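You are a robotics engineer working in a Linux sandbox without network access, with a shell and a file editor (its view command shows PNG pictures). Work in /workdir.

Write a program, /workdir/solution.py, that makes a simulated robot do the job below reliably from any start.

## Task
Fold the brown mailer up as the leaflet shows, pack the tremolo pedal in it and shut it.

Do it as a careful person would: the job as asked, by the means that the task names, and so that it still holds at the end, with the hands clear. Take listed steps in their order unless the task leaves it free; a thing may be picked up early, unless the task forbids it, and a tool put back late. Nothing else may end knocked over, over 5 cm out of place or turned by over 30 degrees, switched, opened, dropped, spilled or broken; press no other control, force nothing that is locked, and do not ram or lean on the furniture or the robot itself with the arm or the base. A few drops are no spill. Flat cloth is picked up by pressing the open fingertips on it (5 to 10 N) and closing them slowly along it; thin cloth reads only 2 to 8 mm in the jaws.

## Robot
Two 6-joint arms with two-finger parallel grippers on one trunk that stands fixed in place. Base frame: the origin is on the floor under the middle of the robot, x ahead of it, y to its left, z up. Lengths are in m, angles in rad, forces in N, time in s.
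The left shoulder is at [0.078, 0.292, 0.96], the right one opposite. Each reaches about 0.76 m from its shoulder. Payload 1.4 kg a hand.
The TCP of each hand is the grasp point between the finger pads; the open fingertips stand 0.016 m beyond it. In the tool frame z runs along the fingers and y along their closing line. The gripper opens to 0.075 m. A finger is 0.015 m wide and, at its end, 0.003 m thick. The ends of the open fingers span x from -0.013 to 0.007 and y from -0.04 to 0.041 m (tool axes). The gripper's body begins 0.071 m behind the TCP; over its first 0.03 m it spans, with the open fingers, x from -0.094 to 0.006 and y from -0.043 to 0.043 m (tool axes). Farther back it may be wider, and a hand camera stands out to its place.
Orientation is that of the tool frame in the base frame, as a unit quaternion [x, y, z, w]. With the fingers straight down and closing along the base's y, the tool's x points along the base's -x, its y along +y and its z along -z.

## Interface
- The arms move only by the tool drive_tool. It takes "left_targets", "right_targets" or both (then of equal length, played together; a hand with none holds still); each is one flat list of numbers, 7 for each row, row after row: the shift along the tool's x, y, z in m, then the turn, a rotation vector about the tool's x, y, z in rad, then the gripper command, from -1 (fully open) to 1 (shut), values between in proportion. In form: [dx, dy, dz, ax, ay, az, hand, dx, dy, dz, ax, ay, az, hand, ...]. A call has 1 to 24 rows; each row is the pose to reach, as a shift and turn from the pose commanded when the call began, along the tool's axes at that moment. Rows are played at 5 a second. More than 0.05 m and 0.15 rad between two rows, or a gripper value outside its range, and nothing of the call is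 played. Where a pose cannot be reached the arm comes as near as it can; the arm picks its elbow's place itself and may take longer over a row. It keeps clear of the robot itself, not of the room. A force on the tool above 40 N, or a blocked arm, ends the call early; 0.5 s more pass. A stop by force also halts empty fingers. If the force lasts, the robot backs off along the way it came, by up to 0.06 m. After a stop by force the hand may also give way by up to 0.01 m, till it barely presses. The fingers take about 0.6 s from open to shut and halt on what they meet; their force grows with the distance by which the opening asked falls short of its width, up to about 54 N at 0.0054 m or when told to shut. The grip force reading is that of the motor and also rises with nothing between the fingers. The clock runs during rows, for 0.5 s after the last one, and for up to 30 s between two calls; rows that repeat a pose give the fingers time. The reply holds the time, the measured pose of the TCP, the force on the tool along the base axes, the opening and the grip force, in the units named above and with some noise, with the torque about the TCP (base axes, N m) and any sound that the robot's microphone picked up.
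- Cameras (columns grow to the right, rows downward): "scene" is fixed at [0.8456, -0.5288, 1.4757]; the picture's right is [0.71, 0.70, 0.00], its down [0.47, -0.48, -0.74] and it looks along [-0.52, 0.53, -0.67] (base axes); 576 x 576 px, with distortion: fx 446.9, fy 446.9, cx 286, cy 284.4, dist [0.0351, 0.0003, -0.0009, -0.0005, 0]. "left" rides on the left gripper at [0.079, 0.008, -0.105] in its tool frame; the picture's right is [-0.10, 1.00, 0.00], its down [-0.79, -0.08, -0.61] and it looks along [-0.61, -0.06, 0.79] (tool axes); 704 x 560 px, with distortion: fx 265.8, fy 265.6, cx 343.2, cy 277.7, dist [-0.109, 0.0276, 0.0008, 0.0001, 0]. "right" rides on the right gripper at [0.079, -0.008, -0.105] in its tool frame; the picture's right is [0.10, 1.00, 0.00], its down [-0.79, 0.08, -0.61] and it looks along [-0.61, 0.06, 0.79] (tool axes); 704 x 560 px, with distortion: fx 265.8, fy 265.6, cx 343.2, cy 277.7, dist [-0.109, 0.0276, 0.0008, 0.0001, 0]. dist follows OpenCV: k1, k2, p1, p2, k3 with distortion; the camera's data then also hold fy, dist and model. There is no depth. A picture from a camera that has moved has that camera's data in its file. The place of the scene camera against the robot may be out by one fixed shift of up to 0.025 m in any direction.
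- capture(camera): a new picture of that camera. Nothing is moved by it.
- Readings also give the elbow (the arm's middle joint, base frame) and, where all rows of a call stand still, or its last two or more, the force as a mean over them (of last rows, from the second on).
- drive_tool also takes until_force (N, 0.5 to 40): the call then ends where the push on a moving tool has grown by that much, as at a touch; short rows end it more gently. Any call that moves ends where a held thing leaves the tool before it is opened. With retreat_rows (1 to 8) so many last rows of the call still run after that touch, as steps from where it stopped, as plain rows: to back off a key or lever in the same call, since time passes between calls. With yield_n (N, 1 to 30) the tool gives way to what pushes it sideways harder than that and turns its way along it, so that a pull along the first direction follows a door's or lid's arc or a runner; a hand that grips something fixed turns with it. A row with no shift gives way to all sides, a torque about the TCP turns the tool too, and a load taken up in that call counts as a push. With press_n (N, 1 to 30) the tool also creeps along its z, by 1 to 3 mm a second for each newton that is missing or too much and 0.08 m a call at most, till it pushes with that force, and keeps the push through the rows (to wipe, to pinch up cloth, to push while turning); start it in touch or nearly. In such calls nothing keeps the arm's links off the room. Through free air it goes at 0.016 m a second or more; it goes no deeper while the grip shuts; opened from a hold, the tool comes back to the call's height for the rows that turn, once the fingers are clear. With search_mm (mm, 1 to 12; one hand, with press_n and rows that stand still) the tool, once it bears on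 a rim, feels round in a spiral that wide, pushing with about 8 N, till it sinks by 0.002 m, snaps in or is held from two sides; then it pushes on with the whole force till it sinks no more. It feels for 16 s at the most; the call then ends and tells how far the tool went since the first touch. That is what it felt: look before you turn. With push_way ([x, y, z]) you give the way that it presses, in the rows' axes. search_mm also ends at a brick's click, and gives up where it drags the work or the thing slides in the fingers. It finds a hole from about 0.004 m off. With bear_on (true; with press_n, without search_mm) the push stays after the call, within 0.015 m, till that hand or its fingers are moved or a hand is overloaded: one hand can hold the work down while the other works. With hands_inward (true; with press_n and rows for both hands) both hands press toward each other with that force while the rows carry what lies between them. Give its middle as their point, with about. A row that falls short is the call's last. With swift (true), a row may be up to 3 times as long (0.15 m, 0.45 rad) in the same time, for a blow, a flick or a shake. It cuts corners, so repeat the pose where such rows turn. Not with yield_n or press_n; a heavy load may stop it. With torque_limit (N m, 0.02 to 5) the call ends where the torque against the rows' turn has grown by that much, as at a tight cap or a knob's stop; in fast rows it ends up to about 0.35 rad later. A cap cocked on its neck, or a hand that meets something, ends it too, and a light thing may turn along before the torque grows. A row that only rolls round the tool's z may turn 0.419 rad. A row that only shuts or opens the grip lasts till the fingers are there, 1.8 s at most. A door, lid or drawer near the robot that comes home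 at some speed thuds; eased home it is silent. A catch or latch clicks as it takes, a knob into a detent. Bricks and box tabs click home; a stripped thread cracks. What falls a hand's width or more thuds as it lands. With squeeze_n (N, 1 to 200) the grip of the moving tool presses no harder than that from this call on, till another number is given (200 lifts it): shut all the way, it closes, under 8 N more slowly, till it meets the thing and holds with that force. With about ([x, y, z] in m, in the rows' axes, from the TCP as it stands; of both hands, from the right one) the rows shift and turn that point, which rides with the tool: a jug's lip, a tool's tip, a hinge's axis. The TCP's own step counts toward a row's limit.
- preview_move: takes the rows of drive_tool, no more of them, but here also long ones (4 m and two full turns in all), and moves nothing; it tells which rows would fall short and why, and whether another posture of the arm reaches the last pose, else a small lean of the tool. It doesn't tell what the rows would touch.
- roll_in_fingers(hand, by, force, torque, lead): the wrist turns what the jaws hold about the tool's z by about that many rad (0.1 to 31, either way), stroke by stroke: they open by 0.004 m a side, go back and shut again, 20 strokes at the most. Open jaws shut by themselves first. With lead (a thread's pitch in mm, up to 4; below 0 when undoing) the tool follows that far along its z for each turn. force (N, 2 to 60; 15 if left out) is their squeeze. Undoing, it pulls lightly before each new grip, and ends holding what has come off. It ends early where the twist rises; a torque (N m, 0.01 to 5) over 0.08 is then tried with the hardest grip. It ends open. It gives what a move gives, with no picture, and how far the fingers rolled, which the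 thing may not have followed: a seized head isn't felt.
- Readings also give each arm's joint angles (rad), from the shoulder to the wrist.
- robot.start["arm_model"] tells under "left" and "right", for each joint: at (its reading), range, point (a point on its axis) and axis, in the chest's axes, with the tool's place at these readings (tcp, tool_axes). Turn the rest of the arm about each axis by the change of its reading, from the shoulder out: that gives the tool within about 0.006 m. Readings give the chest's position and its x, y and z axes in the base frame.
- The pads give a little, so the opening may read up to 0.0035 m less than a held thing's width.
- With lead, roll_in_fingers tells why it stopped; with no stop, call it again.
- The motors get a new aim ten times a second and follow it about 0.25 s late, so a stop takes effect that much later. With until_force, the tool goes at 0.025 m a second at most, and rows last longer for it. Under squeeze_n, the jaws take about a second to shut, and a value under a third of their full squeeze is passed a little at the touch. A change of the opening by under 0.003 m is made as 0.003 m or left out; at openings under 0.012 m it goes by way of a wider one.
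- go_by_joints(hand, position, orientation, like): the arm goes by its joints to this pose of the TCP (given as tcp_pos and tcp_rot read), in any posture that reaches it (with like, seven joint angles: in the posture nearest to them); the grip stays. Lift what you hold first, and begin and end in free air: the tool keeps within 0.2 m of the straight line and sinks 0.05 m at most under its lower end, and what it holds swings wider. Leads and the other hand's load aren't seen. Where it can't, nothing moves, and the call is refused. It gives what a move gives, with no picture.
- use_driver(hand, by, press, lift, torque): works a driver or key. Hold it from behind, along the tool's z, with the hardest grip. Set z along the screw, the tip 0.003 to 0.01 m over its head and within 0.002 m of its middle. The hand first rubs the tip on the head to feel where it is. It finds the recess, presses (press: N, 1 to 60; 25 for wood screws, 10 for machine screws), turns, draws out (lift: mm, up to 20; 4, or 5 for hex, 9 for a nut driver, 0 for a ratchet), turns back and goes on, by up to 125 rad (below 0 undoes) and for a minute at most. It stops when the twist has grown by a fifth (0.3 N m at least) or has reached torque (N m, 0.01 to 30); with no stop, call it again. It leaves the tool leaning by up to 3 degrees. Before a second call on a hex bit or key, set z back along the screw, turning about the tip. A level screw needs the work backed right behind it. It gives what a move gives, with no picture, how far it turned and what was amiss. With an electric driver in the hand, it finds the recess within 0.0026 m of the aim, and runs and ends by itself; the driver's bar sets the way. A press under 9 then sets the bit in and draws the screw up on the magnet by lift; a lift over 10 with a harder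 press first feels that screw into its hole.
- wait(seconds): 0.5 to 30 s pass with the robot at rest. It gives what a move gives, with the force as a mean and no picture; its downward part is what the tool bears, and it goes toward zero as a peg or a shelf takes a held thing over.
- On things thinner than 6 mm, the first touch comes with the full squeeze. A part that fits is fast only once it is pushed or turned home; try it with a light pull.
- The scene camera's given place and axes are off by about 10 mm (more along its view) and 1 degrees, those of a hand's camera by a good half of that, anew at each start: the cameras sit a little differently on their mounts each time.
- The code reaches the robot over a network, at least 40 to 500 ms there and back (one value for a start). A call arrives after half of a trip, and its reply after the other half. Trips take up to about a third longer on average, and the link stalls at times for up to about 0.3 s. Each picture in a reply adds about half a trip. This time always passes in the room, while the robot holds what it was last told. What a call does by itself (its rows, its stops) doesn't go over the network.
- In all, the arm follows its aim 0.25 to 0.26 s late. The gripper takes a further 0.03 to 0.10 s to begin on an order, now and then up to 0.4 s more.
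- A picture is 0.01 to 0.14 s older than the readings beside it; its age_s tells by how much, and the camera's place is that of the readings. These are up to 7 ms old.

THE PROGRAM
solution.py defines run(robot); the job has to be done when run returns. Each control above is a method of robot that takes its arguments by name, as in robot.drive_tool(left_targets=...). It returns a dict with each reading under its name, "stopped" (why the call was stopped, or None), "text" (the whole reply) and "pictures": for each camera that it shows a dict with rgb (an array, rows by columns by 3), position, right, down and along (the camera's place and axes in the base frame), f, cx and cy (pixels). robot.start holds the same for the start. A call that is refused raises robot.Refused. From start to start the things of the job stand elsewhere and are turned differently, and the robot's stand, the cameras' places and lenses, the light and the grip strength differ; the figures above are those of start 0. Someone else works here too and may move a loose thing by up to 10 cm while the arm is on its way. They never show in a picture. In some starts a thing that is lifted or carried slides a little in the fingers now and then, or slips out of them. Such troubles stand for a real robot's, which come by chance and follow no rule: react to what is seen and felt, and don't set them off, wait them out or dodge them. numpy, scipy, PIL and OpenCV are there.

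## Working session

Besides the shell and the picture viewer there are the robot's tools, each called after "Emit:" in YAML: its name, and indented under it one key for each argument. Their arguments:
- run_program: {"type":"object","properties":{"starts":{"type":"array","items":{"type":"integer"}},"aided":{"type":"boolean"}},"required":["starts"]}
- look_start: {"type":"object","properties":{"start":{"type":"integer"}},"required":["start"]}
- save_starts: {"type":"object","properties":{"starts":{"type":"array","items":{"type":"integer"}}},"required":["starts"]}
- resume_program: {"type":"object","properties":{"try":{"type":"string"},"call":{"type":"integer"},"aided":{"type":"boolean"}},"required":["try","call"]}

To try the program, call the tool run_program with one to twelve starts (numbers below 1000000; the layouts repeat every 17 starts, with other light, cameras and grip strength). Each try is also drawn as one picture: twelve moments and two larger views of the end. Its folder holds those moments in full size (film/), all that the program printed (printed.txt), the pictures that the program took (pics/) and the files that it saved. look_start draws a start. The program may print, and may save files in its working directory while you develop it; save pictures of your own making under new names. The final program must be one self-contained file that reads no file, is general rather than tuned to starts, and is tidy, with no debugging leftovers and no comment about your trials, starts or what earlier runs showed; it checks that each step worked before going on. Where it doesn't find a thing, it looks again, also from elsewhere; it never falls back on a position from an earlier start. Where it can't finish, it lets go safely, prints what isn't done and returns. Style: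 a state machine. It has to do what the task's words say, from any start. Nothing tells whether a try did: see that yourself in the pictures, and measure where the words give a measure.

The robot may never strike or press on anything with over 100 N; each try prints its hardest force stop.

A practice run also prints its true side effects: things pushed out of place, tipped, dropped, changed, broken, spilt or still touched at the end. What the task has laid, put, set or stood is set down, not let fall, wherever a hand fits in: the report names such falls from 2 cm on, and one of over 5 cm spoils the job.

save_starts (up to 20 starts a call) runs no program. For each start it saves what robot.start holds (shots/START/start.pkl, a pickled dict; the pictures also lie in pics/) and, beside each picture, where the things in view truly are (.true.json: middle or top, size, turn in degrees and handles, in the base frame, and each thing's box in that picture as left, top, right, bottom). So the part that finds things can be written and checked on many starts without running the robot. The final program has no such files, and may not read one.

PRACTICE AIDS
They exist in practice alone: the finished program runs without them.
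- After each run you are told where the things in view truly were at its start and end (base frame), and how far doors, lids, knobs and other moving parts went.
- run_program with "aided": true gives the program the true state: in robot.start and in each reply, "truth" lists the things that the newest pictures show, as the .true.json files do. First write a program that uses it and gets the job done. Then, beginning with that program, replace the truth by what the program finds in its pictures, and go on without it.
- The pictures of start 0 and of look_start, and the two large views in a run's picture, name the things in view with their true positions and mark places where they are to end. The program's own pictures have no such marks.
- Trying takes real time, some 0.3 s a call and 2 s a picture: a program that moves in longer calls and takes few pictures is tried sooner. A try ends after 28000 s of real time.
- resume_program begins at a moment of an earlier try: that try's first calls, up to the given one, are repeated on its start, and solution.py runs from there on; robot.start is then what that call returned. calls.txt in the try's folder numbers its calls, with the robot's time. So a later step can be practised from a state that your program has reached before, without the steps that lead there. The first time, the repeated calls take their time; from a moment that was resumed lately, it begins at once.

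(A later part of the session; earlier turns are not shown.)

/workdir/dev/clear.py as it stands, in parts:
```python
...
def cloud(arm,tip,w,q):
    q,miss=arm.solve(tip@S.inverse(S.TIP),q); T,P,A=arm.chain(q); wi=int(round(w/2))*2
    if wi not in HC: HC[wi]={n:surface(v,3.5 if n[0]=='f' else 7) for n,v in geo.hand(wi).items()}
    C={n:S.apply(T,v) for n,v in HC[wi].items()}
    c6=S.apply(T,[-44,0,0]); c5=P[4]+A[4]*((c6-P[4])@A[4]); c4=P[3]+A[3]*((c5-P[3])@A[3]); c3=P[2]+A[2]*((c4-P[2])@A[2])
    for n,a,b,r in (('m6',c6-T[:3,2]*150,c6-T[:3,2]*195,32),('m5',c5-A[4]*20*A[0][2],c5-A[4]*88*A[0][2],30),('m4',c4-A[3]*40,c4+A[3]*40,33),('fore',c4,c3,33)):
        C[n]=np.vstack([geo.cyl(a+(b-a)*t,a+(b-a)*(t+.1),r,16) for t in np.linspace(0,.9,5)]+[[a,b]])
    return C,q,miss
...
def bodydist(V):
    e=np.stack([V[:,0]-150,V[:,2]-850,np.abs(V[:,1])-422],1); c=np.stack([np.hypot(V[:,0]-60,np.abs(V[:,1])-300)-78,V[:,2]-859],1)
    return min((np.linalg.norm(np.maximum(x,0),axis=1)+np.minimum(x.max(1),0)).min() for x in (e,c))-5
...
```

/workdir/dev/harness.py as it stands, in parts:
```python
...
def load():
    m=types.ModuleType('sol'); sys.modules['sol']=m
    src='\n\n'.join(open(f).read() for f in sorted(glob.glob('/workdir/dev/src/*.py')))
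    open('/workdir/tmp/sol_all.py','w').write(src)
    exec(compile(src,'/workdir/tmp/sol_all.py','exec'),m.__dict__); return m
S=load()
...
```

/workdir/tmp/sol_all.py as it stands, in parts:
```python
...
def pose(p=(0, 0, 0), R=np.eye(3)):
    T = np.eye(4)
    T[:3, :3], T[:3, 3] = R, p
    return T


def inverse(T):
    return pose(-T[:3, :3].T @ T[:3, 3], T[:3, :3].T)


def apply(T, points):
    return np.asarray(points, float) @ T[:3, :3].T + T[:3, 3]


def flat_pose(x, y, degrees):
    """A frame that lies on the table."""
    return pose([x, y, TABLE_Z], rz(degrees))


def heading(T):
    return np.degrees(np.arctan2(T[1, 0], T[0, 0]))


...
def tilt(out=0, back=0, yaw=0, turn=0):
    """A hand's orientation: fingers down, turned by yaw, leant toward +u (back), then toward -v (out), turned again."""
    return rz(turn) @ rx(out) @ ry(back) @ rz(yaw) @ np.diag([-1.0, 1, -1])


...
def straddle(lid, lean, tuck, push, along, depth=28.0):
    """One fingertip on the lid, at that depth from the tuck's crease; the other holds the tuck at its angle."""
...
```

```bash
cd /workdir; sed -n 70,100p dev/clear.py; grep -n "close_lid\|brace_fron\|fold_tuck" runs/098_start90/log.txt runs/097_start73/log.txt runs/098_start80/log.txt| cut -d: -f3- | cut -c1-120; grep -l "HITCH lid" runs/*/log.txt | while read f; do echo $f $(grep "HITCH lid" $f | head -1); done
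```

```text
        s.start=pickle.load(open(f'/workdir/runs/004_start{i}/log.pkl','rb'))[0] if i in(6,8,15) else pickle.load(open(f'/workdir/shots/{i}/start.pkl','rb'))
        s.r=dict(s.start,text='',stopped=None); s.arms={n:S.Arm(s.start,k) for k,n in S.NAME.items()}
    def put(s,n,T):
        a=s.arms[n]; a.reading=T; a.q=a.solve(T,a.q)[0]
        s.r[n+'_tcp_pos']=T[:3,3]/1000; s.r[n+'_tcp_rot']=Rotation.from_matrix(T[:3,:3]).as_quat(); s.r[n+'_joint angles']=np.insert(a.q,2,0)
    def drive_tool(s,squeeze_n=None,**k):
        for n,a in s.arms.items():
            if n+'_targets' in k:
                R=np.reshape(k[n+'_targets'],(-1,7)); T0=a.reading; P=np.eye(4)
                for r in R:
                    D=S.pose(r[:3]*1000,S.rotation(r[3:6])); E=S.inverse(P)@D; P=D; s.put(n,T0@D)
                    if np.linalg.norm(E[:3,3])>49 or np.linalg.norm(S.rotation_vector(E[:3,:3]))>0.149: print('LONG ROW',n)
                s.r[n+'_width']=(1-R[-1,6])*0.0375
        s.r['time']+=len(R)*.2+.8; return dict(s.r)
    def go_by_joints(s,**k): return dict(s.r)
    Refused=KeyError
    def wait(s,seconds): s.r['time']+=seconds; return dict(s.r)
    def capture(s,camera): return dict(s.r)
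if __name__=='__main__':
    if len(sys.argv)>1:
        d=sys.argv[1] if sys.argv[1]!='last' else max(glob.glob('/workdir/runs/*/'),key=os.path.getmtime)
        check(*pickle.load(open(d+'/trace.pkl','rb')))
    else:
        os.chdir('/workdir/tmp'); ns={}; exec(open('/workdir/solution.py').read(),ns); ns['run'](Fake())
        check(*pickle.load(open('trace.pkl','rb')),card=False)
380 fold_tuck: R[31,-21,192] F[1,0,1] w19 
381 fold_tuck: R[45,-25,117] F[-2,0,2] w42 L5 T127
384 brace_fron: L[-64,15,47] F[0,1,1] w0 
385 brace_fron: L[-48,16,39] F[-2,1,1] w0 box[2,-2,-2,0,0] B91
387 close_lid: g4 R[7,-27,104] F[1,1,2] w33 box[0,-5,-6,0,1] L40 T130
388 close_lid: g4 R[-10,-25,85] F[2,1,3] w34 box[-1,-5,-8,0,0] L64 T121
389 close_lid: R[-13,-25,60] F[0,-1,9] w45 box[0,-5,-8,0,0] L92 T88
390 close_lid: R[-14,-27,58] F[1,0,17] w45 box[0,-5,-8,0,0] 
391 close_lid: R[-35,-24,64] F[0,-2,1] w45 box[0,-5,-8,0,0] 
392 close_lid: R[-32,-60,121] F[0,1,-1] w60 box[3,-4,-8,0,0] 
393 close_lid: L[-61,111,95] F[0,0,-1] w0 box[3,-4,-8,0,0] 
354 fold_tuck: R[32,-21,190] F[0,0,1] w19 
355 fold_tuck: R[45,-23,119] F[-2,0,2] w40 L6 T127
358 brace_fron: L[-62,16,48] F[0,0,1] w0 
359 brace_fron: L[-48,15,39] F[-2,0,1] w0 box[3,0,-2,0,0] B91
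361 close_lid: g4 R[7,-23,104] F[2,1,3] w35 box[1,-2,-7,0,0] L38
363 close_lid: g4 R[-10,-23,84] F[2,0,2] w32 box[1,-3,-8,0,0] L66 T118
364 close_lid: R[-14,-22,59] F[-1,-1,10] w44 box[2,-3,-8,0,0] L92 T88
365 close_lid: R[-15,-24,57] F[1,-1,18] w44 box[2,-3,-8,0,0] 
366 close_lid: R[-35,-21,64] F[2,-1,5] w44 box[2,-3,-8,0,0] 
367 close_lid: R[-31,-60,118] F[0,0,0] w60 box[2,-3,-8,0,0] 
368 close_lid: L[-61,112,94] F[-1,0,0] w0 box[2,-3,-8,0,0] 
393 fold_tuck: R[32,-22,194] F[1,-1,2] w20 
394 fold_tuck: g2 R[43,-25,119] F[1,2,1] w41 L6 T129
397 brace_fron: L[-64,14,46] F[1,1,2] w0 
398 brace_fron: L[-47,15,40] F[-2,1,1] w0 box[3,-1,-2,0,0] B91
399 close_lid: g4 R[9,-23,106] F[3,2,3] w34 box[2,-2,-2,0,0] L40
400 close_lid: g4 R[-6,-22,88] F[1,0,3] w34 box[2,-2,-2,0,0] L63 T123
401 close_lid: R[-9,-23,61] F[3,0,12] w44 box[2,-2,-2,0,0] L92 T88
402 close_lid: R[-10,-25,60] F[0,-1,13] w44 box[2,-2,-2,0,0] 
403 close_lid: R[-31,-22,66] F[2,0,3] w44 box[2,-2,-2,0,0] 
404 close_lid: R[-30,-59,118] F[-1,-1,0] w60 box[5,-1,-2,0,0] 
405 close_lid: L[-62,112,94] F[-1,0,-1] w0 box[5,-1,-2,0,0] 
runs/079_start0/log.txt !!!! HITCH lid the mailer was not found
runs/080_start17/log.txt !!!! HITCH lid the lid did not stay shut
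runs/080_start28/log.txt !!!! HITCH lid the lid did not stay shut
runs/082_start34/log.txt !!!! HITCH lid the lid did not stay shut
runs/082_start43/log.txt !!!! HITCH lid the lid did not stay shut
runs/087_start55/log.txt !!!! HITCH lid the lid did not stay shut
runs/098_start112/log.txt !!!! HITCH lid the lid did not stay shut
runs/098_start95/log.txt !!!! HITCH lid the lid did not stay shut
```

```bash
cd /workdir; cat > /tmp/b1.py <<'E'
import sys; sys.path.insert(0,'/workdir/dev')
from clear import *
for d in sorted(glob.glob('/workdir/runs/09[78]_*')):
    arms,trace=pickle.load(open(d+'/trace.pkl','rb')); L=arms[1]
    ts=[t for t in trace if t['tag']=='brace_front'][:2]; q=ts[0]['now']['left'][0]; m=[]
    for t in ts:
        for r in t['rows']['left'][-8:]:
            K,q,_=cloud(L,r[0]@S.TIP,0,q); m.append(min((bodydist(V),p) for p,V in K.items() if p!='fore'))
    b=ts[0]['box']; print(d[-11:],np.round([b[0,3],b[1,3],S.heading(b)]),'%.0f %s'%min(m), sum(t['tag']=='drag_box' for t in trace)//2)
E
python3 /tmp/b1.py
cat > /tmp/b2.py <<'E'
import sys; sys.path.insert(0,'/workdir/dev')
from clear import *
arms,trace=pickle.load(open('/workdir/runs/098_start90/trace.pkl','rb')); L,R=arms[1],arms[-1]
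for a in (L,R): a.offset[:]=0; a.sag[:]=0; a.stand=np.eye(4)
qL=[t for t in trace if t['tag']=='brace_front'][0]['now']['left'][0]; qR=[t for t in trace if t['tag']=='close_lid'][0]['now']['right'][0]
def tipof(box,w,dv=0): return box@S.pose(np.array(w.p,float)+[0,dv,0]-w.R@[w.x,w.finger*w.width/2,0],w.R)
ST=[(0,0,126),(20,12,125),(30,17,124),(40,22,122),(48,27,120),(56,32,117),(66,26,110),(70,13,105),(73,0,None),(82,-8,None),(90,-8,None)]
def test(x,vb,vr,tl,z=38):
    box=S.flat_pose(x,20,0); out=[]
    K,q,_=cloud(L,box@S.pose([-49,vb,z],S.tilt(*tl)),0,qL); A=np.vstack(list(K.values())); tree=cKDTree(A)
    K2,q2,_=cloud(L,box@S.pose([-62,vb+1,z+10],S.tilt(*tl)),0,qL)
    jl=np.degrees(np.minimum(q-L.limits[:,0],L.limits[:,1]-q)); jr=99
    for s in ST:
        w=S.straddle(*s,0,0); C,qq,_=cloud(R,tipof(box,w,vr+22),w.width,qR); out.append(tree.query(np.vstack(list(C.values())),distance_upper_bound=60)[0].min())
        jr=min(jr,np.degrees(np.minimum(qq-R.limits[:,0],R.limits[:,1]-qq)).min())
    print(x,'brace',vb,'push',vr,tl,z,'body %.0f'%min(bodydist(V) for p,V in K2.items() if p!='fore'),'table %.0f'%(A[:,2].min()-740),'jl%d %.0f jr %.0f'%(jl.argmin()+1,jl.min(),jr),'hands',np.round(np.minimum(out,60)).astype(int).tolist())
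test(420,14,-22,(-60,0,-15,68))
for vb,vr in ((0,-22),(-10,-22),(-18,-22),(0,-5),(14,0),(14,10)): test(420,vb,vr,(-60,0,-15,68))
for tl in ((-60,0,-15,55),(-66,0,-15,55),(-66,0,-15,68),(-60,0,-30,68),(-60,0,0,68),(-66,0,0,55),(-66,0,-30,55)): test(430,-14,-22,tl); test(430,-14,-22,tl,30)
E
python3 /tmp/b2.py
```

```text
097_start64 [427.  24.   2.] 34 m4 1
097_start65 [428.  23.   3.] 34 m4 1
097_start67 [426.  17.   1.] 36 m4 1
097_start70 [430.  19.   1.] 35 cam 1
097_start71 [423.  23.   2.] 30 cam 1
097_start72 [425.  17.   1.] 35 m4 1
097_start73 [423.  24.   0.] 33 cam 1
097_start74 [418.  20.  -1.] 24 cam 1
097_start75 [423.  21.   2.] 31 cam 1
097_start77 [424.  22.   3.] 34 m4 1
097_start78 [423.  24.   2.] 34 m4 1
097_start79 [425.  23.   2.] 35 m4 1
98_start100 [422.  19.  -3.] 35 m4 1
98_start112 [424.  21.  -2.] 34 m4 1
098_start80 [422.  21.   0.] 36 m4 1
098_start84 [422.  23.  -0.] 35 m4 1
098_start85 [422.  23.   0.] 34 cam 1
098_start86 [425.  22.  -1.] 34 m4 1
098_start87 [423.  22.  -1.] 30 cam 1
098_start88 [425.  23.  -1.] 32 cam 1
098_start90 [418.  25.  -1.] 29 cam 1
098_start91 [421.  25.   2.] 27 cam 1
098_start93 [422.  24.  -1.] 34 m4 1
098_start95 [429.  21.  -0.] 37 m4 1
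420 brace 14 push -22 (-60, 0, -15, 68) 38 body 37 table 35 jl4 18 jr 40 hands [60, 60, 59, 47, 35, 19, 19, 35, 38, 39, 34]
420 brace 0 push -22 (-60, 0, -15, 68) 38 body 37 table 35 jl4 20 jr 40 hands [60, 60, 51, 37, 27, 13, 13, 28, 31, 30, 24]
420 brace -10 push -22 (-60, 0, -15, 68) 38 body 37 table 35 jl4 22 jr 40 hands [60, 60, 47, 31, 19, 9, 9, 23, 25, 25, 18]
420 brace -18 push -22 (-60, 0, -15, 68) 38 body 37 table 35 jl4 24 jr 40 hands [60, 60, 45, 26, 15, 5, 5, 19, 21, 21, 14]
420 brace 0 push -5 (-60, 0, -15, 68) 38 body 37 table 35 jl4 20 jr 40 hands [60, 60, 44, 27, 15, 6, 5, 20, 22, 21, 15]
420 brace 14 push 0 (-60, 0, -15, 68) 38 body 37 table 35 jl4 18 jr 39 hands [60, 60, 47, 32, 22, 10, 10, 24, 26, 26, 19]
420 brace 14 push 10 (-60, 0, -15, 68) 38 body 37 table 35 jl4 18 jr 39 hands [60, 60, 44, 26, 15, 5, 5, 19, 21, 21, 14]
430 brace -14 push -22 (-60, 0, -15, 55) 38 body 45 table 35 jl4 21 jr 38 hands [60, 54, 40, 33, 22, 8, 8, 22, 24, 24, 18]
430 brace -14 push -22 (-60, 0, -15, 55) 30 body 45 table 27 jl4 19 jr 38 hands [60, 56, 41, 31, 29, 15, 14, 27, 27, 29, 24]
430 brace -14 push -22 (-66, 0, -15, 55) 38 body 27 table 28 jl4 7 jr 38 hands [60, 60, 57, 43, 30, 16, 16, 30, 30, 28, 21]
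430 brace -14 push -22 (-66, 0, -15, 55) 30 body 21 table 20 jl4 5 jr 38 hands [60, 60, 58, 45, 36, 22, 22, 35, 35, 34, 27]
430 brace -14 push -22 (-66, 0, -15, 68) 38 body 19 table 28 jl4 9 jr 38 hands [60, 60, 59, 44, 30, 15, 15, 30, 29, 26, 19]
430 brace -14 push -22 (-66, 0, -15, 68) 30 body 11 table 20 jl4 8 jr 38 hands [60, 60, 60, 46, 32, 21, 21, 35, 34, 32, 25]
430 brace -14 push -22 (-60, 0, -30, 68) 38 body 42 table 34 jl4 28 jr 38 hands [60, 47, 36, 22, 11, 1, 0, 12, 19, 21, 16]
430 brace -14 push -22 (-60, 0, -30, 68) 30 body 42 table 26 jl4 26 jr 38 hands [60, 53, 40, 22, 12, 3, 5, 18, 21, 23, 21]
430 brace -14 push -22 (-60, 0, 0, 68) 38 body 34 table 36 jl6 16 jr 38 hands [60, 60, 52, 35, 22, 12, 11, 25, 24, 21, 15]
430 brace -14 push -22 (-60, 0, 0, 68) 30 body 26 table 28 jl6 16 jr 38 hands [60, 60, 54, 36, 23, 13, 16, 29, 27, 27, 20]
430 brace -14 push -22 (-66, 0, 0, 55) 38 body 17 table 28 jl4 3 jr 38 hands [60, 60, 60, 49, 35, 19, 18, 32, 29, 26, 19]
430 brace -14 push -22 (-66, 0, 0, 55) 30 body 11 table 20 jl4 2 jr 38 hands [60, 60, 60, 51, 41, 25, 25, 37, 36, 33, 26]
430 brace -14 push -22 (-66, 0, -30, 55) 38 body 36 table 31 jl4 10 jr 38 hands [60, 52, 42, 31, 21, 9, 10, 21, 28, 26, 20]
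430 brace -14 push -22 (-66, 0, -30, 55) 30 body 29 table 23 jl4 8 jr 38 hands [60, 57, 48, 37, 26, 14, 15, 27, 31, 32, 26]
```

```bash
cd /workdir; sed -i '/^test(420,14/,$d' /tmp/b2.py; cat >> /tmp/b2.py <<'E'
ST=[(48,27,120),(56,32,117),(66,26,110),(90,-8,None)]
for tl in ((-62,0,-15,55),(-62,0,-10,50),(-60,0,-10,55),(-62,0,-15,48),(-60,0,-5,48),(-62,0,-15,62),(-60,0,-10,40)):
  for z in (24,28):
    test(424,-12,-22,tl,z)
E
python3 /tmp/b2.py
```

```text
424 brace -12 push -22 (-62, 0, -15, 55) 24 body 29 table 20 jl4 12 jr 52 hands [33, 23, 23, 30]
424 brace -12 push -22 (-62, 0, -15, 55) 28 body 33 table 24 jl4 13 jr 52 hands [34, 20, 20, 27]
424 brace -12 push -22 (-62, 0, -10, 50) 24 body 32 table 19 jl4 12 jr 52 hands [38, 25, 24, 31]
424 brace -12 push -22 (-62, 0, -10, 50) 28 body 35 table 23 jl4 13 jr 52 hands [36, 22, 21, 28]
424 brace -12 push -22 (-60, 0, -10, 55) 24 body 34 table 21 jl4 16 jr 52 hands [31, 22, 21, 29]
424 brace -12 push -22 (-60, 0, -10, 55) 28 body 38 table 25 jl4 16 jr 52 hands [32, 19, 18, 26]
424 brace -12 push -22 (-62, 0, -15, 48) 24 body 38 table 20 jl4 14 jr 52 hands [37, 24, 24, 31]
424 brace -12 push -22 (-62, 0, -15, 48) 28 body 40 table 24 jl4 14 jr 52 hands [34, 21, 21, 29]
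424 brace -12 push -22 (-60, 0, -5, 48) 24 body 40 table 21 jl4 16 jr 52 hands [36, 23, 22, 29]
424 brace -12 push -22 (-60, 0, -5, 48) 28 body 43 table 25 jl4 17 jr 52 hands [34, 20, 19, 26]
424 brace -12 push -22 (-62, 0, -15, 62) 24 body 23 table 20 jl4 12 jr 52 hands [26, 22, 22, 29]
424 brace -12 push -22 (-62, 0, -15, 62) 28 body 27 table 24 jl4 13 jr 52 hands [27, 19, 19, 26]
424 brace -12 push -22 (-60, 0, -10, 40) 24 body 45 table 21 jl4 21 jr 52 hands [35, 24, 23, 31]
424 brace -12 push -22 (-60, 0, -10, 40) 28 body 45 table 25 jl4 22 jr 52 hands [33, 21, 20, 28]
```

```bash
cd /workdir; sed -i '/^ST=\[(48/,$d' /tmp/b2.py; cat >> /tmp/b2.py <<'E'
box=S.flat_pose(424,20,0)
for tl,vb,z in (((-60,0,-15,68),14,38),((-60,0,-10,40),-14,27),((-60,0,-10,48),-14,27),((-60,0,-20,48),-14,27),((-60,0,-5,48),-14,27),((-60,0,-10,55),-14,27)):
    K,q,_=cloud(L,box@S.pose([-49,vb,z],S.tilt(*tl)),0,qL); A=S.apply(S.inverse(box),np.vstack(list(K.values()))); d=np.linalg.norm(A-[-49,vb,z],axis=1)
    o=[]
    for lo,hi in ((0,10),(10,25),(25,50),(50,80),(80,400)):
        m=(d>=lo)&(d<hi)&(A[:,2]<66)&(A[:,1]<92)
        if m.any(): j=A[m][:,0].argmax(); o.append(np.round(A[m][j],1).tolist())
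    print(tl,o); test(424,vb,-22,tl,z)
E
python3 /tmp/b2.py
```

```text
(-60, 0, -15, 68) [[-45.2, 18.0, 41.4], [-46.5, 23.1, 45.8], [-48.9, 33.2, 54.5], [-56.8, 57.0, 64.8], [-62.3, 89.4, 63.8]]
424 brace 14 push -22 (-60, 0, -15, 68) 38 body 41 table 35 jl4 18 jr 40 hands [60, 60, 59, 47, 35, 19, 19, 35, 38, 39, 34]
(-60, 0, -10, 40) [[-43.2, -8.8, 31.4], [-40.2, 5.1, 40.3], [-35.5, 23.4, 54.9], [-24.1, 49.2, 64.4], [-11.3, 82.8, 64.5]]
424 brace -14 push -22 (-60, 0, -10, 40) 27 body 45 table 24 jl4 22 jr 40 hands [60, 58, 50, 42, 32, 20, 20, 29, 30, 31, 28]
(-60, 0, -10, 48) [[-43.9, -8.1, 31.4], [-42.9, 6.2, 40.3], [-40.8, 24.9, 54.9], [-33.1, 52.0, 64.4], [-25.2, 87.1, 64.5]]
424 brace -14 push -22 (-60, 0, -10, 48) 27 body 41 table 24 jl4 18 jr 40 hands [60, 58, 45, 38, 32, 19, 18, 29, 29, 30, 27]
(-60, 0, -20, 48) [[-44.0, -9.1, 32.6], [-42.7, 4.0, 43.1], [-40.7, 20.7, 59.9], [-33.0, 51.1, 65.6], [-26.5, 78.8, 65.7]]
424 brace -14 push -22 (-60, 0, -20, 48) 27 body 40 table 23 jl4 20 jr 40 hands [60, 52, 39, 36, 29, 17, 16, 27, 27, 29, 27]
(-60, 0, -5, 48) [[-44.0, -7.6, 30.8], [-43.2, 7.1, 38.8], [-41.2, 26.7, 52.3], [-32.3, 52.1, 65.3], [-25.3, 86.6, 64.9]]
424 brace -14 push -22 (-60, 0, -5, 48) 27 body 42 table 24 jl4 17 jr 40 hands [60, 60, 47, 40, 33, 20, 19, 30, 29, 30, 26]
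(-60, 0, -10, 55) [[-44.4, -10.5, 30.0], [-44.5, -5.1, 34.0], [-44.8, 5.9, 42.1], [-41.3, 53.5, 64.4], [-37.5, 84.9, 66.0]]
424 brace -14 push -22 (-60, 0, -10, 55) 27 body 37 table 24 jl4 17 jr 40 hands [60, 60, 44, 32, 30, 19, 18, 29, 28, 29, 26]
```

```bash
cd /workdir; sed -i '/^box=S.flat_pose(424/,$d' /tmp/b2.py; cat >> /tmp/b2.py <<'E'
import itertools
box=S.flat_pose(432,20,0); RR=[]
for s in ((48,27,120),(56,32,117),(66,26,110),(90,-8,None)):
    w=S.straddle(*s,0,0); RR+=list(cloud(R,tipof(box,w),w.width,qR)[0].values())
tree=cKDTree(np.vstack(RR)); res=[]
for out,yaw,turn,(vb,z) in itertools.product((-56,-59,-62),(-25,-15,-5,5,20),(62,68,74),((-12,24),(-12,30),(-4,24),(-4,30))):
    tl=(out,0,yaw,turn); K,q,miss=cloud(L,box@S.pose([-49,vb,z],S.tilt(*tl)),0,qL); W=np.vstack(list(K.values())); A=S.apply(S.inverse(box),W); d=np.linalg.norm(A-[-49,vb,z],axis=1)
    u0=A[d<10][:,0].max(); m=(d>20)&(A[:,2]<66)&(A[:,1]<90); wall=np.degrees(((u0-A[m][:,0])/d[m]).min())
    body=min(bodydist(V+[-13,0,8]) for p,V in K.items() if p!='fore'); jl=np.degrees(np.minimum(q-L.limits[:,0],L.limits[:,1]-q)).min()
    hands=tree.query(W,distance_upper_bound=60)[0].min()
    res.append((min(wall*4-8,body-36,jl-14,A[:,2].min()-18,(hands-19)*2),tl,vb,z,'u0 %.1f wall %.1f body %.0f jl %.0f table %.0f hands %.0f'%(u0,wall,body,jl,A[:,2].min(),hands)))
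for vb in (-12,-4):
    for r in sorted([r for r in res if r[2]==vb],key=lambda r:-r[0])[:6]: print('%.1f'%r[0],*r[1:])
E
time python3 /tmp/b2.py
```

```text
-2.3 (-59, 0, -15, 62) -12 24 u0 -44.8 wall 1.8 body 38 jl 21 table 21 hands 18
-4.5 (-62, 0, -25, 62) -12 24 u0 -45.0 wall 2.1 body 32 jl 16 table 20 hands 17
-5.3 (-59, 0, -5, 62) -12 24 u0 -44.9 wall 1.6 body 31 jl 18 table 21 hands 20
-6.1 (-62, 0, -15, 62) -12 30 u0 -44.9 wall 3.4 body 30 jl 15 table 26 hands 17
-6.4 (-56, 0, 5, 62) -12 24 u0 -45.1 wall 0.9 body 36 jl 16 table 21 hands 16
-6.9 (-56, 0, -5, 62) -12 24 u0 -44.8 wall 0.5 body 43 jl 25 table 22 hands 16
-0.8 (-59, 0, -15, 62) -4 24 u0 -44.8 wall 1.8 body 37 jl 20 table 21 hands 22
-1.1 (-59, 0, -5, 62) -4 30 u0 -44.9 wall 3.3 body 35 jl 18 table 27 hands 18
-3.1 (-56, 0, -15, 62) -4 24 u0 -44.6 wall 1.2 body 49 jl 27 table 21 hands 18
-3.7 (-59, 0, -15, 62) -4 30 u0 -44.8 wall 3.4 body 42 jl 21 table 27 hands 17
-3.8 (-59, 0, -25, 62) -4 24 u0 -44.8 wall 1.8 body 44 jl 22 table 20 hands 17
-3.9 (-62, 0, -25, 62) -4 30 u0 -45.0 wall 4.1 body 36 jl 16 table 26 hands 17
real	0m7.522s
user	0m7.608s
sys	0m0.108s
```

```bash
cd /workdir; cat > /tmp/sl1.py <<'E'
import sys; sys.path.insert(0,'/workdir/dev')
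from harness import *
R=[]
for d in sorted(glob.glob('/workdir/runs/09[78]_*')):
    arms,trace=pickle.load(open(d+'/trace.pkl','rb')); groups=[]; prev=None
    for t in trace:
        if t['tag']=='slide_blank':
            if prev!='slide_blank': groups.append([])
            groups[-1].append(t)
        prev=t['tag']
    for g in groups:
        if len(g)<7: continue
        a,b=g[3],g[-2]; M=b['box']@S.inverse(a['box']); o=[]
        for n in ('right','left'):
            p0,p1=a['rows'][n][-1][2][:3,3],b['rows'][n][-1][2][:3,3]; want=(p1-p0)[:2]; got=(S.apply(M,p0)-p0)[:2]
            o.append((np.linalg.norm(want),got@want/(want@want)))
        o.sort()
        if o[1][0]>25: R.append((o[0][0]/o[1][0],o[1][1],d[-8:]))
R.sort()
for lo,hi in ((0,.25),(.25,.45),(.45,.7),(.7,1.01)):
    e=[r[1] for r in R if lo<=r[0]<hi]; print(lo,hi,len(e),np.round(np.percentile(e,[10,50,90]),2))
E
python3 /tmp/sl1.py
```

```text
0 0.25 21 [-0.    0.19  0.81]
0.25 0.45 7 [0.03 0.17 0.8 ]
0.45 0.7 23 [0.27 0.78 0.85]
0.7 1.01 15 [0.55 0.76 0.91]/tmp/sl1.py:16: RuntimeWarning: invalid value encountered in scalar divide
  o.append((np.linalg.norm(want),got@want/(want@want)))
```

```bash
cd /workdir/dev; wc -l src/*.py; cat src/a_base.py
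```

```text
  423 src/a_base.py
  226 src/b_sight.py
  193 src/b_teyes.py
  124 src/c_handling.py
  362 src/d_folding.py
  246 src/e_job.py
 1574 total
"""Fold the mailer as its leaflet shows, pack the pedal in it and shut it.

A state machine (STATES, at the end) takes the leaflet's steps in their order. The mailer is tracked by laying a model
of its panels on the pictures, and the same fit calibrates arms and cameras on the flat blank. The arms are soft, so a
push is made by commanding the pose that strains the joints by that force.

Lengths are in mm, angles in degrees, forces in N. The mailer's frame lies on the table under the middle of its base,
with u toward the lid and v to the left.
"""
import re
from collections import Counter
from contextlib import suppress
from dataclasses import dataclass
from itertools import product

import cv2
import numpy as np
from scipy.ndimage import map_coordinates
from scipy.optimize import least_squares
from scipy.spatial.transform import Rotation

LEFT, RIGHT = 1, -1
NAME = {LEFT: "left", RIGHT: "right"}
TABLE_Z = 740.0


class Hitch(Exception):
    """A step did not work, and may be tried again."""


# ---------------------------------------------------------------- poses

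def rotation(vector):
    return cv2.Rodrigues(np.asarray(vector, float))[0]


def rotation_vector(R):
    return Rotation.from_matrix(R).as_rotvec()


def rx(degrees):
    return rotation([np.radians(degrees), 0, 0])


def ry(degrees):
    return rotation([0, np.radians(degrees), 0])


def rz(degrees):
    return rotation([0, 0, np.radians(degrees)])


def pose(p=(0, 0, 0), R=np.eye(3)):
    T = np.eye(4)
    T[:3, :3], T[:3, 3] = R, p
    return T


def inverse(T):
    return pose(-T[:3, :3].T @ T[:3, 3], T[:3, :3].T)


def apply(T, points):
    return np.asarray(points, float) @ T[:3, :3].T + T[:3, 3]


def flat_pose(x, y, degrees):
    """A frame that lies on the table."""
    return pose([x, y, TABLE_Z], rz(degrees))


def heading(T):
    return np.degrees(np.arctan2(T[1, 0], T[0, 0]))


def nearest_rotation(R):
    u, _, vt = np.linalg.svd(R)
    return u @ vt


# ---------------------------------------------------------------- the mailer

CARD = 2.7
WALL_U, WALL_END, LID_END, TUCK_END = 46.4, 104.5, 194.0, 246.0
EAR_V, EAR_END, WING_V = 80.0, 123.0, 72.2
OUTER_V, TOP_V, INNER_V, SIDE_END = 83.3, 141.4, 148.0, 204.7
HEIGHT = WALL_END - WALL_U


@dataclass
class Panel:
    parent: object      # key of the panel that it hangs on
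    hinge: tuple        # a point of its crease, in the flat blank
    axis: tuple         # the axis about which it folds
    outline: np.ndarray


def make_panels():
    def whole(half):
        half = np.array(half, float)
        return np.vstack([half, half[::-1] * [1, -1]])

    notch = [(-WALL_END, 10.5), (-100.5, 9.7), (-97.1, 7.4), (-94.8, 4), (-94, 1)]
    tuck = [(TUCK_END, 48), (244.6, 55.5), (240.4, 62), (234.2, 66), (227, 67.5), (LID_END, 67.5)]
    ear = np.array([(50, EAR_V), (50, 120), (53, EAR_END), (86.3, EAR_END), (101.3, 98), (102, EAR_V)])
    wing = np.array([(107, WING_V), (110, 87), (117.6, 100), (130, 112), (145, 121.3), (169.2, 121.3),
                     (187.2, WING_V)])
    outer = np.array([(47.7, OUTER_V), (47.7, TOP_V), (-47.7, TOP_V), (-47.7, OUTER_V)])
    top = np.array([(43.5, TOP_V), (43.5, INNER_V), (-43.5, INNER_V), (-43.5, TOP_V)])
    inner = np.array([(43.5, INNER_V), (41, SIDE_END), (9, SIDE_END), (9, 207), (-9, 207), (-9, SIDE_END),
                      (-41, SIDE_END), (-43.5, INNER_V)])
    panels = {
        "base": Panel(None, (0, 0), (0, 0), whole([(WALL_U, OUTER_V), (-WALL_U, OUTER_V)])),
        "front": Panel("base", (-WALL_U, 0), (0, 1), whole([(-WALL_U, EAR_V), (-WALL_END, EAR_V)] + notch)),
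        "back": Panel("base", (WALL_U, 0), (0, -1), whole([(WALL_END, EAR_V), (WALL_U, EAR_V)])),
        "lid": Panel("back", (WALL_END, 0), (0, -1), whole([(LID_END, WING_V), (WALL_END, WING_V)])),
        "tuck": Panel("lid", (LID_END, 0), (0, -1), whole(tuck)),
    }
    for s in (LEFT, RIGHT):
        panels["front ear", s] = Panel("front", (0, s * EAR_V), (s, 0), ear * [-1, s])
        panels["back ear", s] = Panel("back", (0, s * EAR_V), (s, 0), ear * [1, s])
        panels["wing", s] = Panel("lid", (0, s * WING_V), (s, 0), wing * [1, s])
        panels["outer", s] = Panel("base", (0, s * OUTER_V), (s, 0), outer * [1, s])
        panels["top", s] = Panel(("outer", s), (0, s * TOP_V), (s, 0), top * [1, s])
        panels["inner", s] = Panel(("top", s), (0, s * INNER_V), (s, 0), inner * [1, s])
    return panels


PANELS = make_panels()
CREASES = [key for key, panel in PANELS.items() if panel.parent]


def panel_poses(angles):
    """For each panel, the motion that takes it from the flat blank to where these crease angles put it."""
    poses = {"base": np.eye(4)}
    for key, panel in PANELS.items():
        if panel.parent:
            R = rotation(np.radians(angles.get(key, 0.0)) * np.array([*panel.axis, 0]))
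            hinge = np.array([*panel.hinge, CARD / 2])
            poses[key] = poses[panel.parent] @ pose(hinge - R @ hinge, R)
    return poses


# ---------------------------------------------------------------- the arms

TIP = pose([1, 0, 16])      # midway between the fingertips, in the tool frame
OPEN = 75.0
COMPLIANCE = 1e-3 / np.array([240, 300, 250, 15, 13.5, 10])      # of the joints, rad per N mm
LINK_MASS = (1.47, 0.98, 0.47, 0.4, 0.7)
MOVING_JOINTS = [0, 1, 3, 4, 5, 6]
FINGER = ([(7, 3, 16), (-6, 3, 16), (-40, 11, -20), (10, 11, -20)],
          [(-40, 11, -20), (10, 11, -20), (15, 23, -55), (-90, 23, -55), (-90, 20, -46)])      # x, thickness, z


@dataclass
class Row:
    commanded: np.ndarray   # the pose that the arm is told
    goal: np.ndarray        # the pose that the fingertips are to take by it
    width: float
    force: np.ndarray       # what they are to exert
    contact: np.ndarray     # and where, in their own frame


class Arm:
    """Kinematics of one arm, with the corrections that take its readings to where it truly is."""

    def __init__(self, start, side):
        self.name = NAME[side]
        model = start["arm_model"][self.name]
        chest = pose(np.array(start["chest position"]) * 1000, nearest_rotation(np.array(start["chest axes"]).T))
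        self.home = np.array(model["at"])[MOVING_JOINTS]
        self.limits = np.array(model["range"])[MOVING_JOINTS]
        self.points = apply(chest, np.array(model["point"])[MOVING_JOINTS] * 1000)
        axes = np.array(model["axis"])[MOVING_JOINTS] @ chest[:3, :3].T
        self.axes = axes / np.linalg.norm(axes, axis=1)[:, None]
        self.tool = chest @ pose(np.array(model["tcp"]) * 1000, nearest_rotation(np.array(model["tool_axes"]).T))
        self.offset, self.sag = np.zeros(6), np.zeros(6)
        self.stand = np.eye(4)
        self.read(start)
        self.mount = inverse(self.reading) @ camera_place(start["pictures"][self.name])
        self.stay(OPEN)

    def read(self, reply):
        self.reading = pose(np.array(reply[self.name + "_tcp_pos"]) * 1000,
                            Rotation.from_quat(reply[self.name + "_tcp_rot"]).as_matrix())
        self.q = self.solve(self.reading, np.array(reply[self.name + "_joint angles"])[MOVING_JOINTS])[0]
        self.felt = np.array(reply[self.name + "_wrist_force"])
        self.opening = reply[self.name + "_width"] * 1000

    def stay(self, width=None):
        """Take the measured pose as the commanded one."""
        self.commanded = self.reading
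        self.row = Row(self.reading, self.tip(), self.row.width if width is None else width, np.zeros(3), np.zeros(3))

    def chain(self, q):
        T, points, axes = np.eye(4), [], []
        for point, axis, angle in zip(self.points, self.axes, q - self.home):
            points.append(apply(T, point))
            axes.append(T[:3, :3] @ axis)
            R = rotation(axis * angle)
            T = T @ pose(point - R @ point, R)
        return T @ self.tool, np.array(points), np.array(axes)

    def solve(self, target, q, free=1, lever=200):
        """Joint angles near q for a pose of the tool, and the miss in mm that remains; turns count as at that lever."""
        q = np.array(q, float)
        for _ in range(40):
            T, points, axes = self.chain(q)
            miss = np.r_[target[:3, 3] - T[:3, 3], lever * rotation_vector(target[:3, :3] @ T[:3, :3].T)]
            if np.abs(miss).max() < 0.01:
                break
            J = np.vstack([np.cross(axes, T[:3, 3] - points).T, lever * axes.T]) * free
            step = np.linalg.solve(J.T @ J + 10 * np.eye(6), J.T @ miss)
            q += step * min(1, 0.4 / np.abs(step).max())
        return q, np.linalg.norm(miss)

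    def within_limits(self, q):
        """Joint angles like q inside their ranges; the tool keeps its place rather than its orientation."""
        target, free = self.chain(q)[0], np.ones(6, bool)
        low, high = self.limits.T + [[0.02], [-0.02]]
        while np.any((q < low) | (q > high)):
            free &= (q > low) & (q < high)
            q = self.solve(target, np.clip(q, low, high), free, 40)[0]
        return q

    def weight_torques(self, q):
        T, points, axes = self.chain(q)
        centres = [*((points[1:4] + points[2:5]) / 2), points[5], apply(T, [-40, 0, -110])]
        torques = np.zeros(6)
        for link, (centre, mass) in enumerate(zip(centres, LINK_MASS), 2):
            torques[:link] += np.sum(np.cross(centre - points[:link], [0, 0, -9.81e-3 * mass]) * axes[:link], 1)
        return torques

    def true_tool(self, q, torques=None):
        torques = self.weight_torques(q) if torques is None else torques
        return self.stand @ self.chain(q + self.offset + self.sag * torques)[0]

    def tip(self):
        return self.true_tool(self.q) @ TIP

    def lag(self):
        """The way from where the fingertips are to where they should be."""
        return self.row.goal[:3, 3] - self.tip()[:3, 3]

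    def follows(self):
        return np.linalg.norm(self.lag()) < 14

    def joints_for(self, tip, q, force=np.zeros(3), contact=np.zeros(3)):
        """The joint angles to ask for so that the fingertips are at tip and push with force at contact."""
        q, miss = self.solve(inverse(self.stand) @ tip @ inverse(TIP), q)
        T, points, axes = self.chain(q)
        strain = COMPLIANCE * (np.cross(axes, apply(T @ TIP, contact) - points) @ force)
        return q - self.offset - self.sag * self.weight_torques(q) + strain, miss

    def parts(self):
        """Points round each convex part of the arm."""
        T = self.true_tool(self.q)
        parts = [[(x, y, z) for x in (-94, 12) for y in (-63, 63) for z in (-55, -85)]]
        for sign in (-1, 1):
            parts += [[(x, sign * (self.opening / 2 + y * thickness), z) for x, thickness, z in piece for y in (0, 1)]
                      for piece in FINGER]
        parts = [apply(T, part) for part in parts]
        _, points, axes = self.chain(self.q + self.offset)
        centres = [apply(T, [-44, 0, -100])]
        for point, axis in zip(points[4:0:-1], axes[4:0:-1]):
            centres.append(point + axis * ((centres[-1] - point) @ axis))
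        rods = [(a, b, 38) for a, b in zip(centres, centres[1:])]
        rods += [(centres[1] - 70 * axes[4], centres[1] + 70 * axes[4], 28), (*apply(T, [(0, 0, -130), (90, 0, -118)]), 14)]
        cube = np.array([(x, y, z) for x in (-1, 1) for y in (-1, 1) for z in (-1, 1)])
        return parts + [np.r_[a + size * cube, b + size * cube] for a, b, size in rods]

    def room_at(self, tip):
        """How far the tightest joint is from its end with the fingertips at that pose, in degrees."""
        q, miss = self.joints_for(tip, self.home)
        return np.degrees(np.minimum(q - self.limits[:, 0], self.limits[:, 1] - q).min()) - miss


def tilt(out=0, back=0, yaw=0, turn=0):
    """A hand's orientation: fingers down, turned by yaw, leant toward +u (back), then toward -v (out), turned again."""
    return rz(turn) @ rx(out) @ ry(back) @ rz(yaw) @ np.diag([-1.0, 1, -1])


@dataclass
class Way:
    """A waypoint in the mailer's frame. What is left out stays as it is."""
    p: object = None        # where the working point of the fingers goes
    R: object = None
    width: float = None
    force: object = None    # what the fingers are to exert there
    finger: int = 0         # the working point is on the tip of this finger (along the tool's y), 0: between them
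    x: float = 0.0          # and this far along the tip


class Body:
    """Moves the hands in the mailer's frame. Moves are written for its right side and mirrored for the left."""

    def __init__(self, robot):
        self.robot = robot
        self.arms = {side: Arm(robot.start, side) for side in (LEFT, RIGHT)}
        self.box = np.eye(4)
        self.side = RIGHT
        self.clicked = False
        self.adrift = False     # whether a stop has left the commanded poses uncertain

    @property
    def work(self):
        return self.arms[self.side]

    @property
    def hold(self):
        return self.arms[-self.side]

    def mirrored(self, T):
        flip = np.diag([1.0, -self.side, 1, 1])
        return flip @ T @ flip

    def to_world(self, T):
        return self.box @ self.mirrored(T)

    def to_box(self, T):
        return self.mirrored(inverse(self.box) @ T)

    def box_vector(self, vector):
        return self.box[:3, :3].T @ vector * [1, -self.side, 1]

    def where(self, arm, finger=0, x=0.0):
        return apply(self.to_box(arm.tip()), [x, finger * arm.row.width / 2, 0])

    def call(self, name, **arguments):
        reply = getattr(self.robot, name)(**arguments)
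        for arm in self.arms.values():
            if arm.name + "_tcp_pos" in reply:
                arm.read(reply)
        return reply

    def plan(self, arm, ways, step, turn):
        """The rows that take an arm through the waypoints."""
        rows, q, last = [], arm.q, arm.row
        mirror = np.array([1, -self.side, 1])
        for way in ways:
            T, force = self.to_box(last.goal), self.box_vector(last.force)
            R, width, push = (new if new is not None else old for new, old in
                              ((way.R, T[:3, :3]), (way.width, last.width), (way.force, force)))
            start = apply(T, [way.x, way.finger * last.width / 2, 0])
            shift = np.zeros(3) if way.p is None else np.array(way.p, float) - start
            spin = rotation_vector(T[:3, :3].T @ R)
            contact = last.contact if way.p is None else np.array([way.x, way.finger * width / 2, 0]) * mirror
            count = int(np.ceil(max(np.linalg.norm(shift) / step, np.degrees(np.linalg.norm(spin)) / turn,
                                    np.linalg.norm(push - force) / 3,
                                    np.linalg.norm(contact - last.contact) * np.linalg.norm(force) / 250,
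                                    abs(width - last.width) / (8 if way.finger else 25), 0.5)))
            for t in np.arange(1, count + 1) / count:
                opening = last.width + t * (width - last.width)
                R_t = T[:3, :3] @ rotation(t * spin)
                goal = self.to_world(pose(start + t * shift - R_t @ [way.x, way.finger * opening / 2, 0], R_t))
                row = Row(None, goal, opening, self.box[:3, :3] @ ((force + t * (push - force)) * mirror),
                          last.contact + t * (contact - last.contact))
                q, _ = arm.joints_for(goal, q, row.force, row.contact)
                row.commanded = arm.chain(arm.within_limits(q))[0]
                rows.append(row)
            last = rows[-1]
        return rows

    def move(self, work=(), hold=(), step=25.0, turn=7.0, settle=0, carrying=False, **options):
        """Play waypoints for either hand or both. Unless they are carrying, they go on when a thing leaves the fingers."""
        plans = {arm: self.plan(arm, ways, step, turn) for arm, ways in ((self.work, work), (self.hold, hold)) if ways}
        steps = [{arm: rows[min(k, len(rows) - 1)] for arm, rows in plans.items()}
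                 for k in range(max(map(len, plans.values())) + settle)]
        while steps:
            targets, done = first_call(steps)
            reply = self.call("drive_tool", **options,
                              **{arm.name + "_targets": numbers(arm, rows) for arm, rows in targets.items()})
            self.clicked |= "click" in reply["text"]
            trouble = reply["stopped"] or re.search(".*out of reach.*|$", reply["text"])[0]
            self.adrift |= bool(trouble)
            if "left the tool" in trouble and not carrying:
                steps = steps[done[int(re.search(r"in row (\d+)", reply["text"])[1]) - 1] - 1:]
                for arm in self.arms.values():
                    arm.commanded = arm.reading
                steps = [{**{arm: arm.row for arm in self.arms.values()}, **step} for step in steps]
            elif trouble:
                for arm in self.arms.values() if reply["stopped"] else targets:
                    arm.stay()
                raise Hitch(trouble)
            else:
                for arm, row in steps[done[-1] - 1].items():
                    arm.row, arm.commanded = row, row.commanded
                steps = steps[done[-1]:]

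    def reset_commands(self):
        """With the hands in free air, tell the arms outright the poses that their moves are reckoned from."""
        for arm in self.arms.values():
            T = arm.commanded
            self.call("go_by_joints", hand=arm.name, position=(T[:3, 3] / 1000).tolist(),
                      orientation=Rotation.from_matrix(T[:3, :3]).as_quat().tolist(), like=np.insert(arm.q, 2, 0).tolist())
        self.adrift = False


def first_call(steps):
    """As many of the steps as fit into one call, cut into short enough rows; and the step that each row is of."""
    last = {arm: arm.commanded for arm in steps[0]}
    rows, done = {arm: [] for arm in last}, []
    for number, step in enumerate(steps, 1):
        changes = {arm: inverse(last[arm]) @ row.commanded for arm, row in step.items()}
        count = 1 + int(max(max(np.linalg.norm(T[:3, 3]) / 45, np.linalg.norm(rotation_vector(T[:3, :3])) / 0.14)
                            for T in changes.values()))
        if len(done) + count > 24:
            break
        for arm, T in changes.items():
            rows[arm] += [(last[arm] @ pose(t * T[:3, 3], rotation(t * rotation_vector(T[:3, :3]))), step[arm].width)
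                          for t in np.arange(1, count + 1) / count]
            last[arm] = step[arm].commanded
        done += [number] * count
    if not done:
        raise Hitch("a pose lies too far from the one before it")
    return rows, done


def numbers(arm, rows):
    """Poses and openings in the form that drive_tool takes."""
    changes = [(inverse(arm.commanded) @ T, width) for T, width in rows]
    return [float(n) for T, width in changes
            for n in (*T[:3, 3] / 1000, *rotation_vector(T[:3, :3]), 1 - 2 * width / OPEN)]
```

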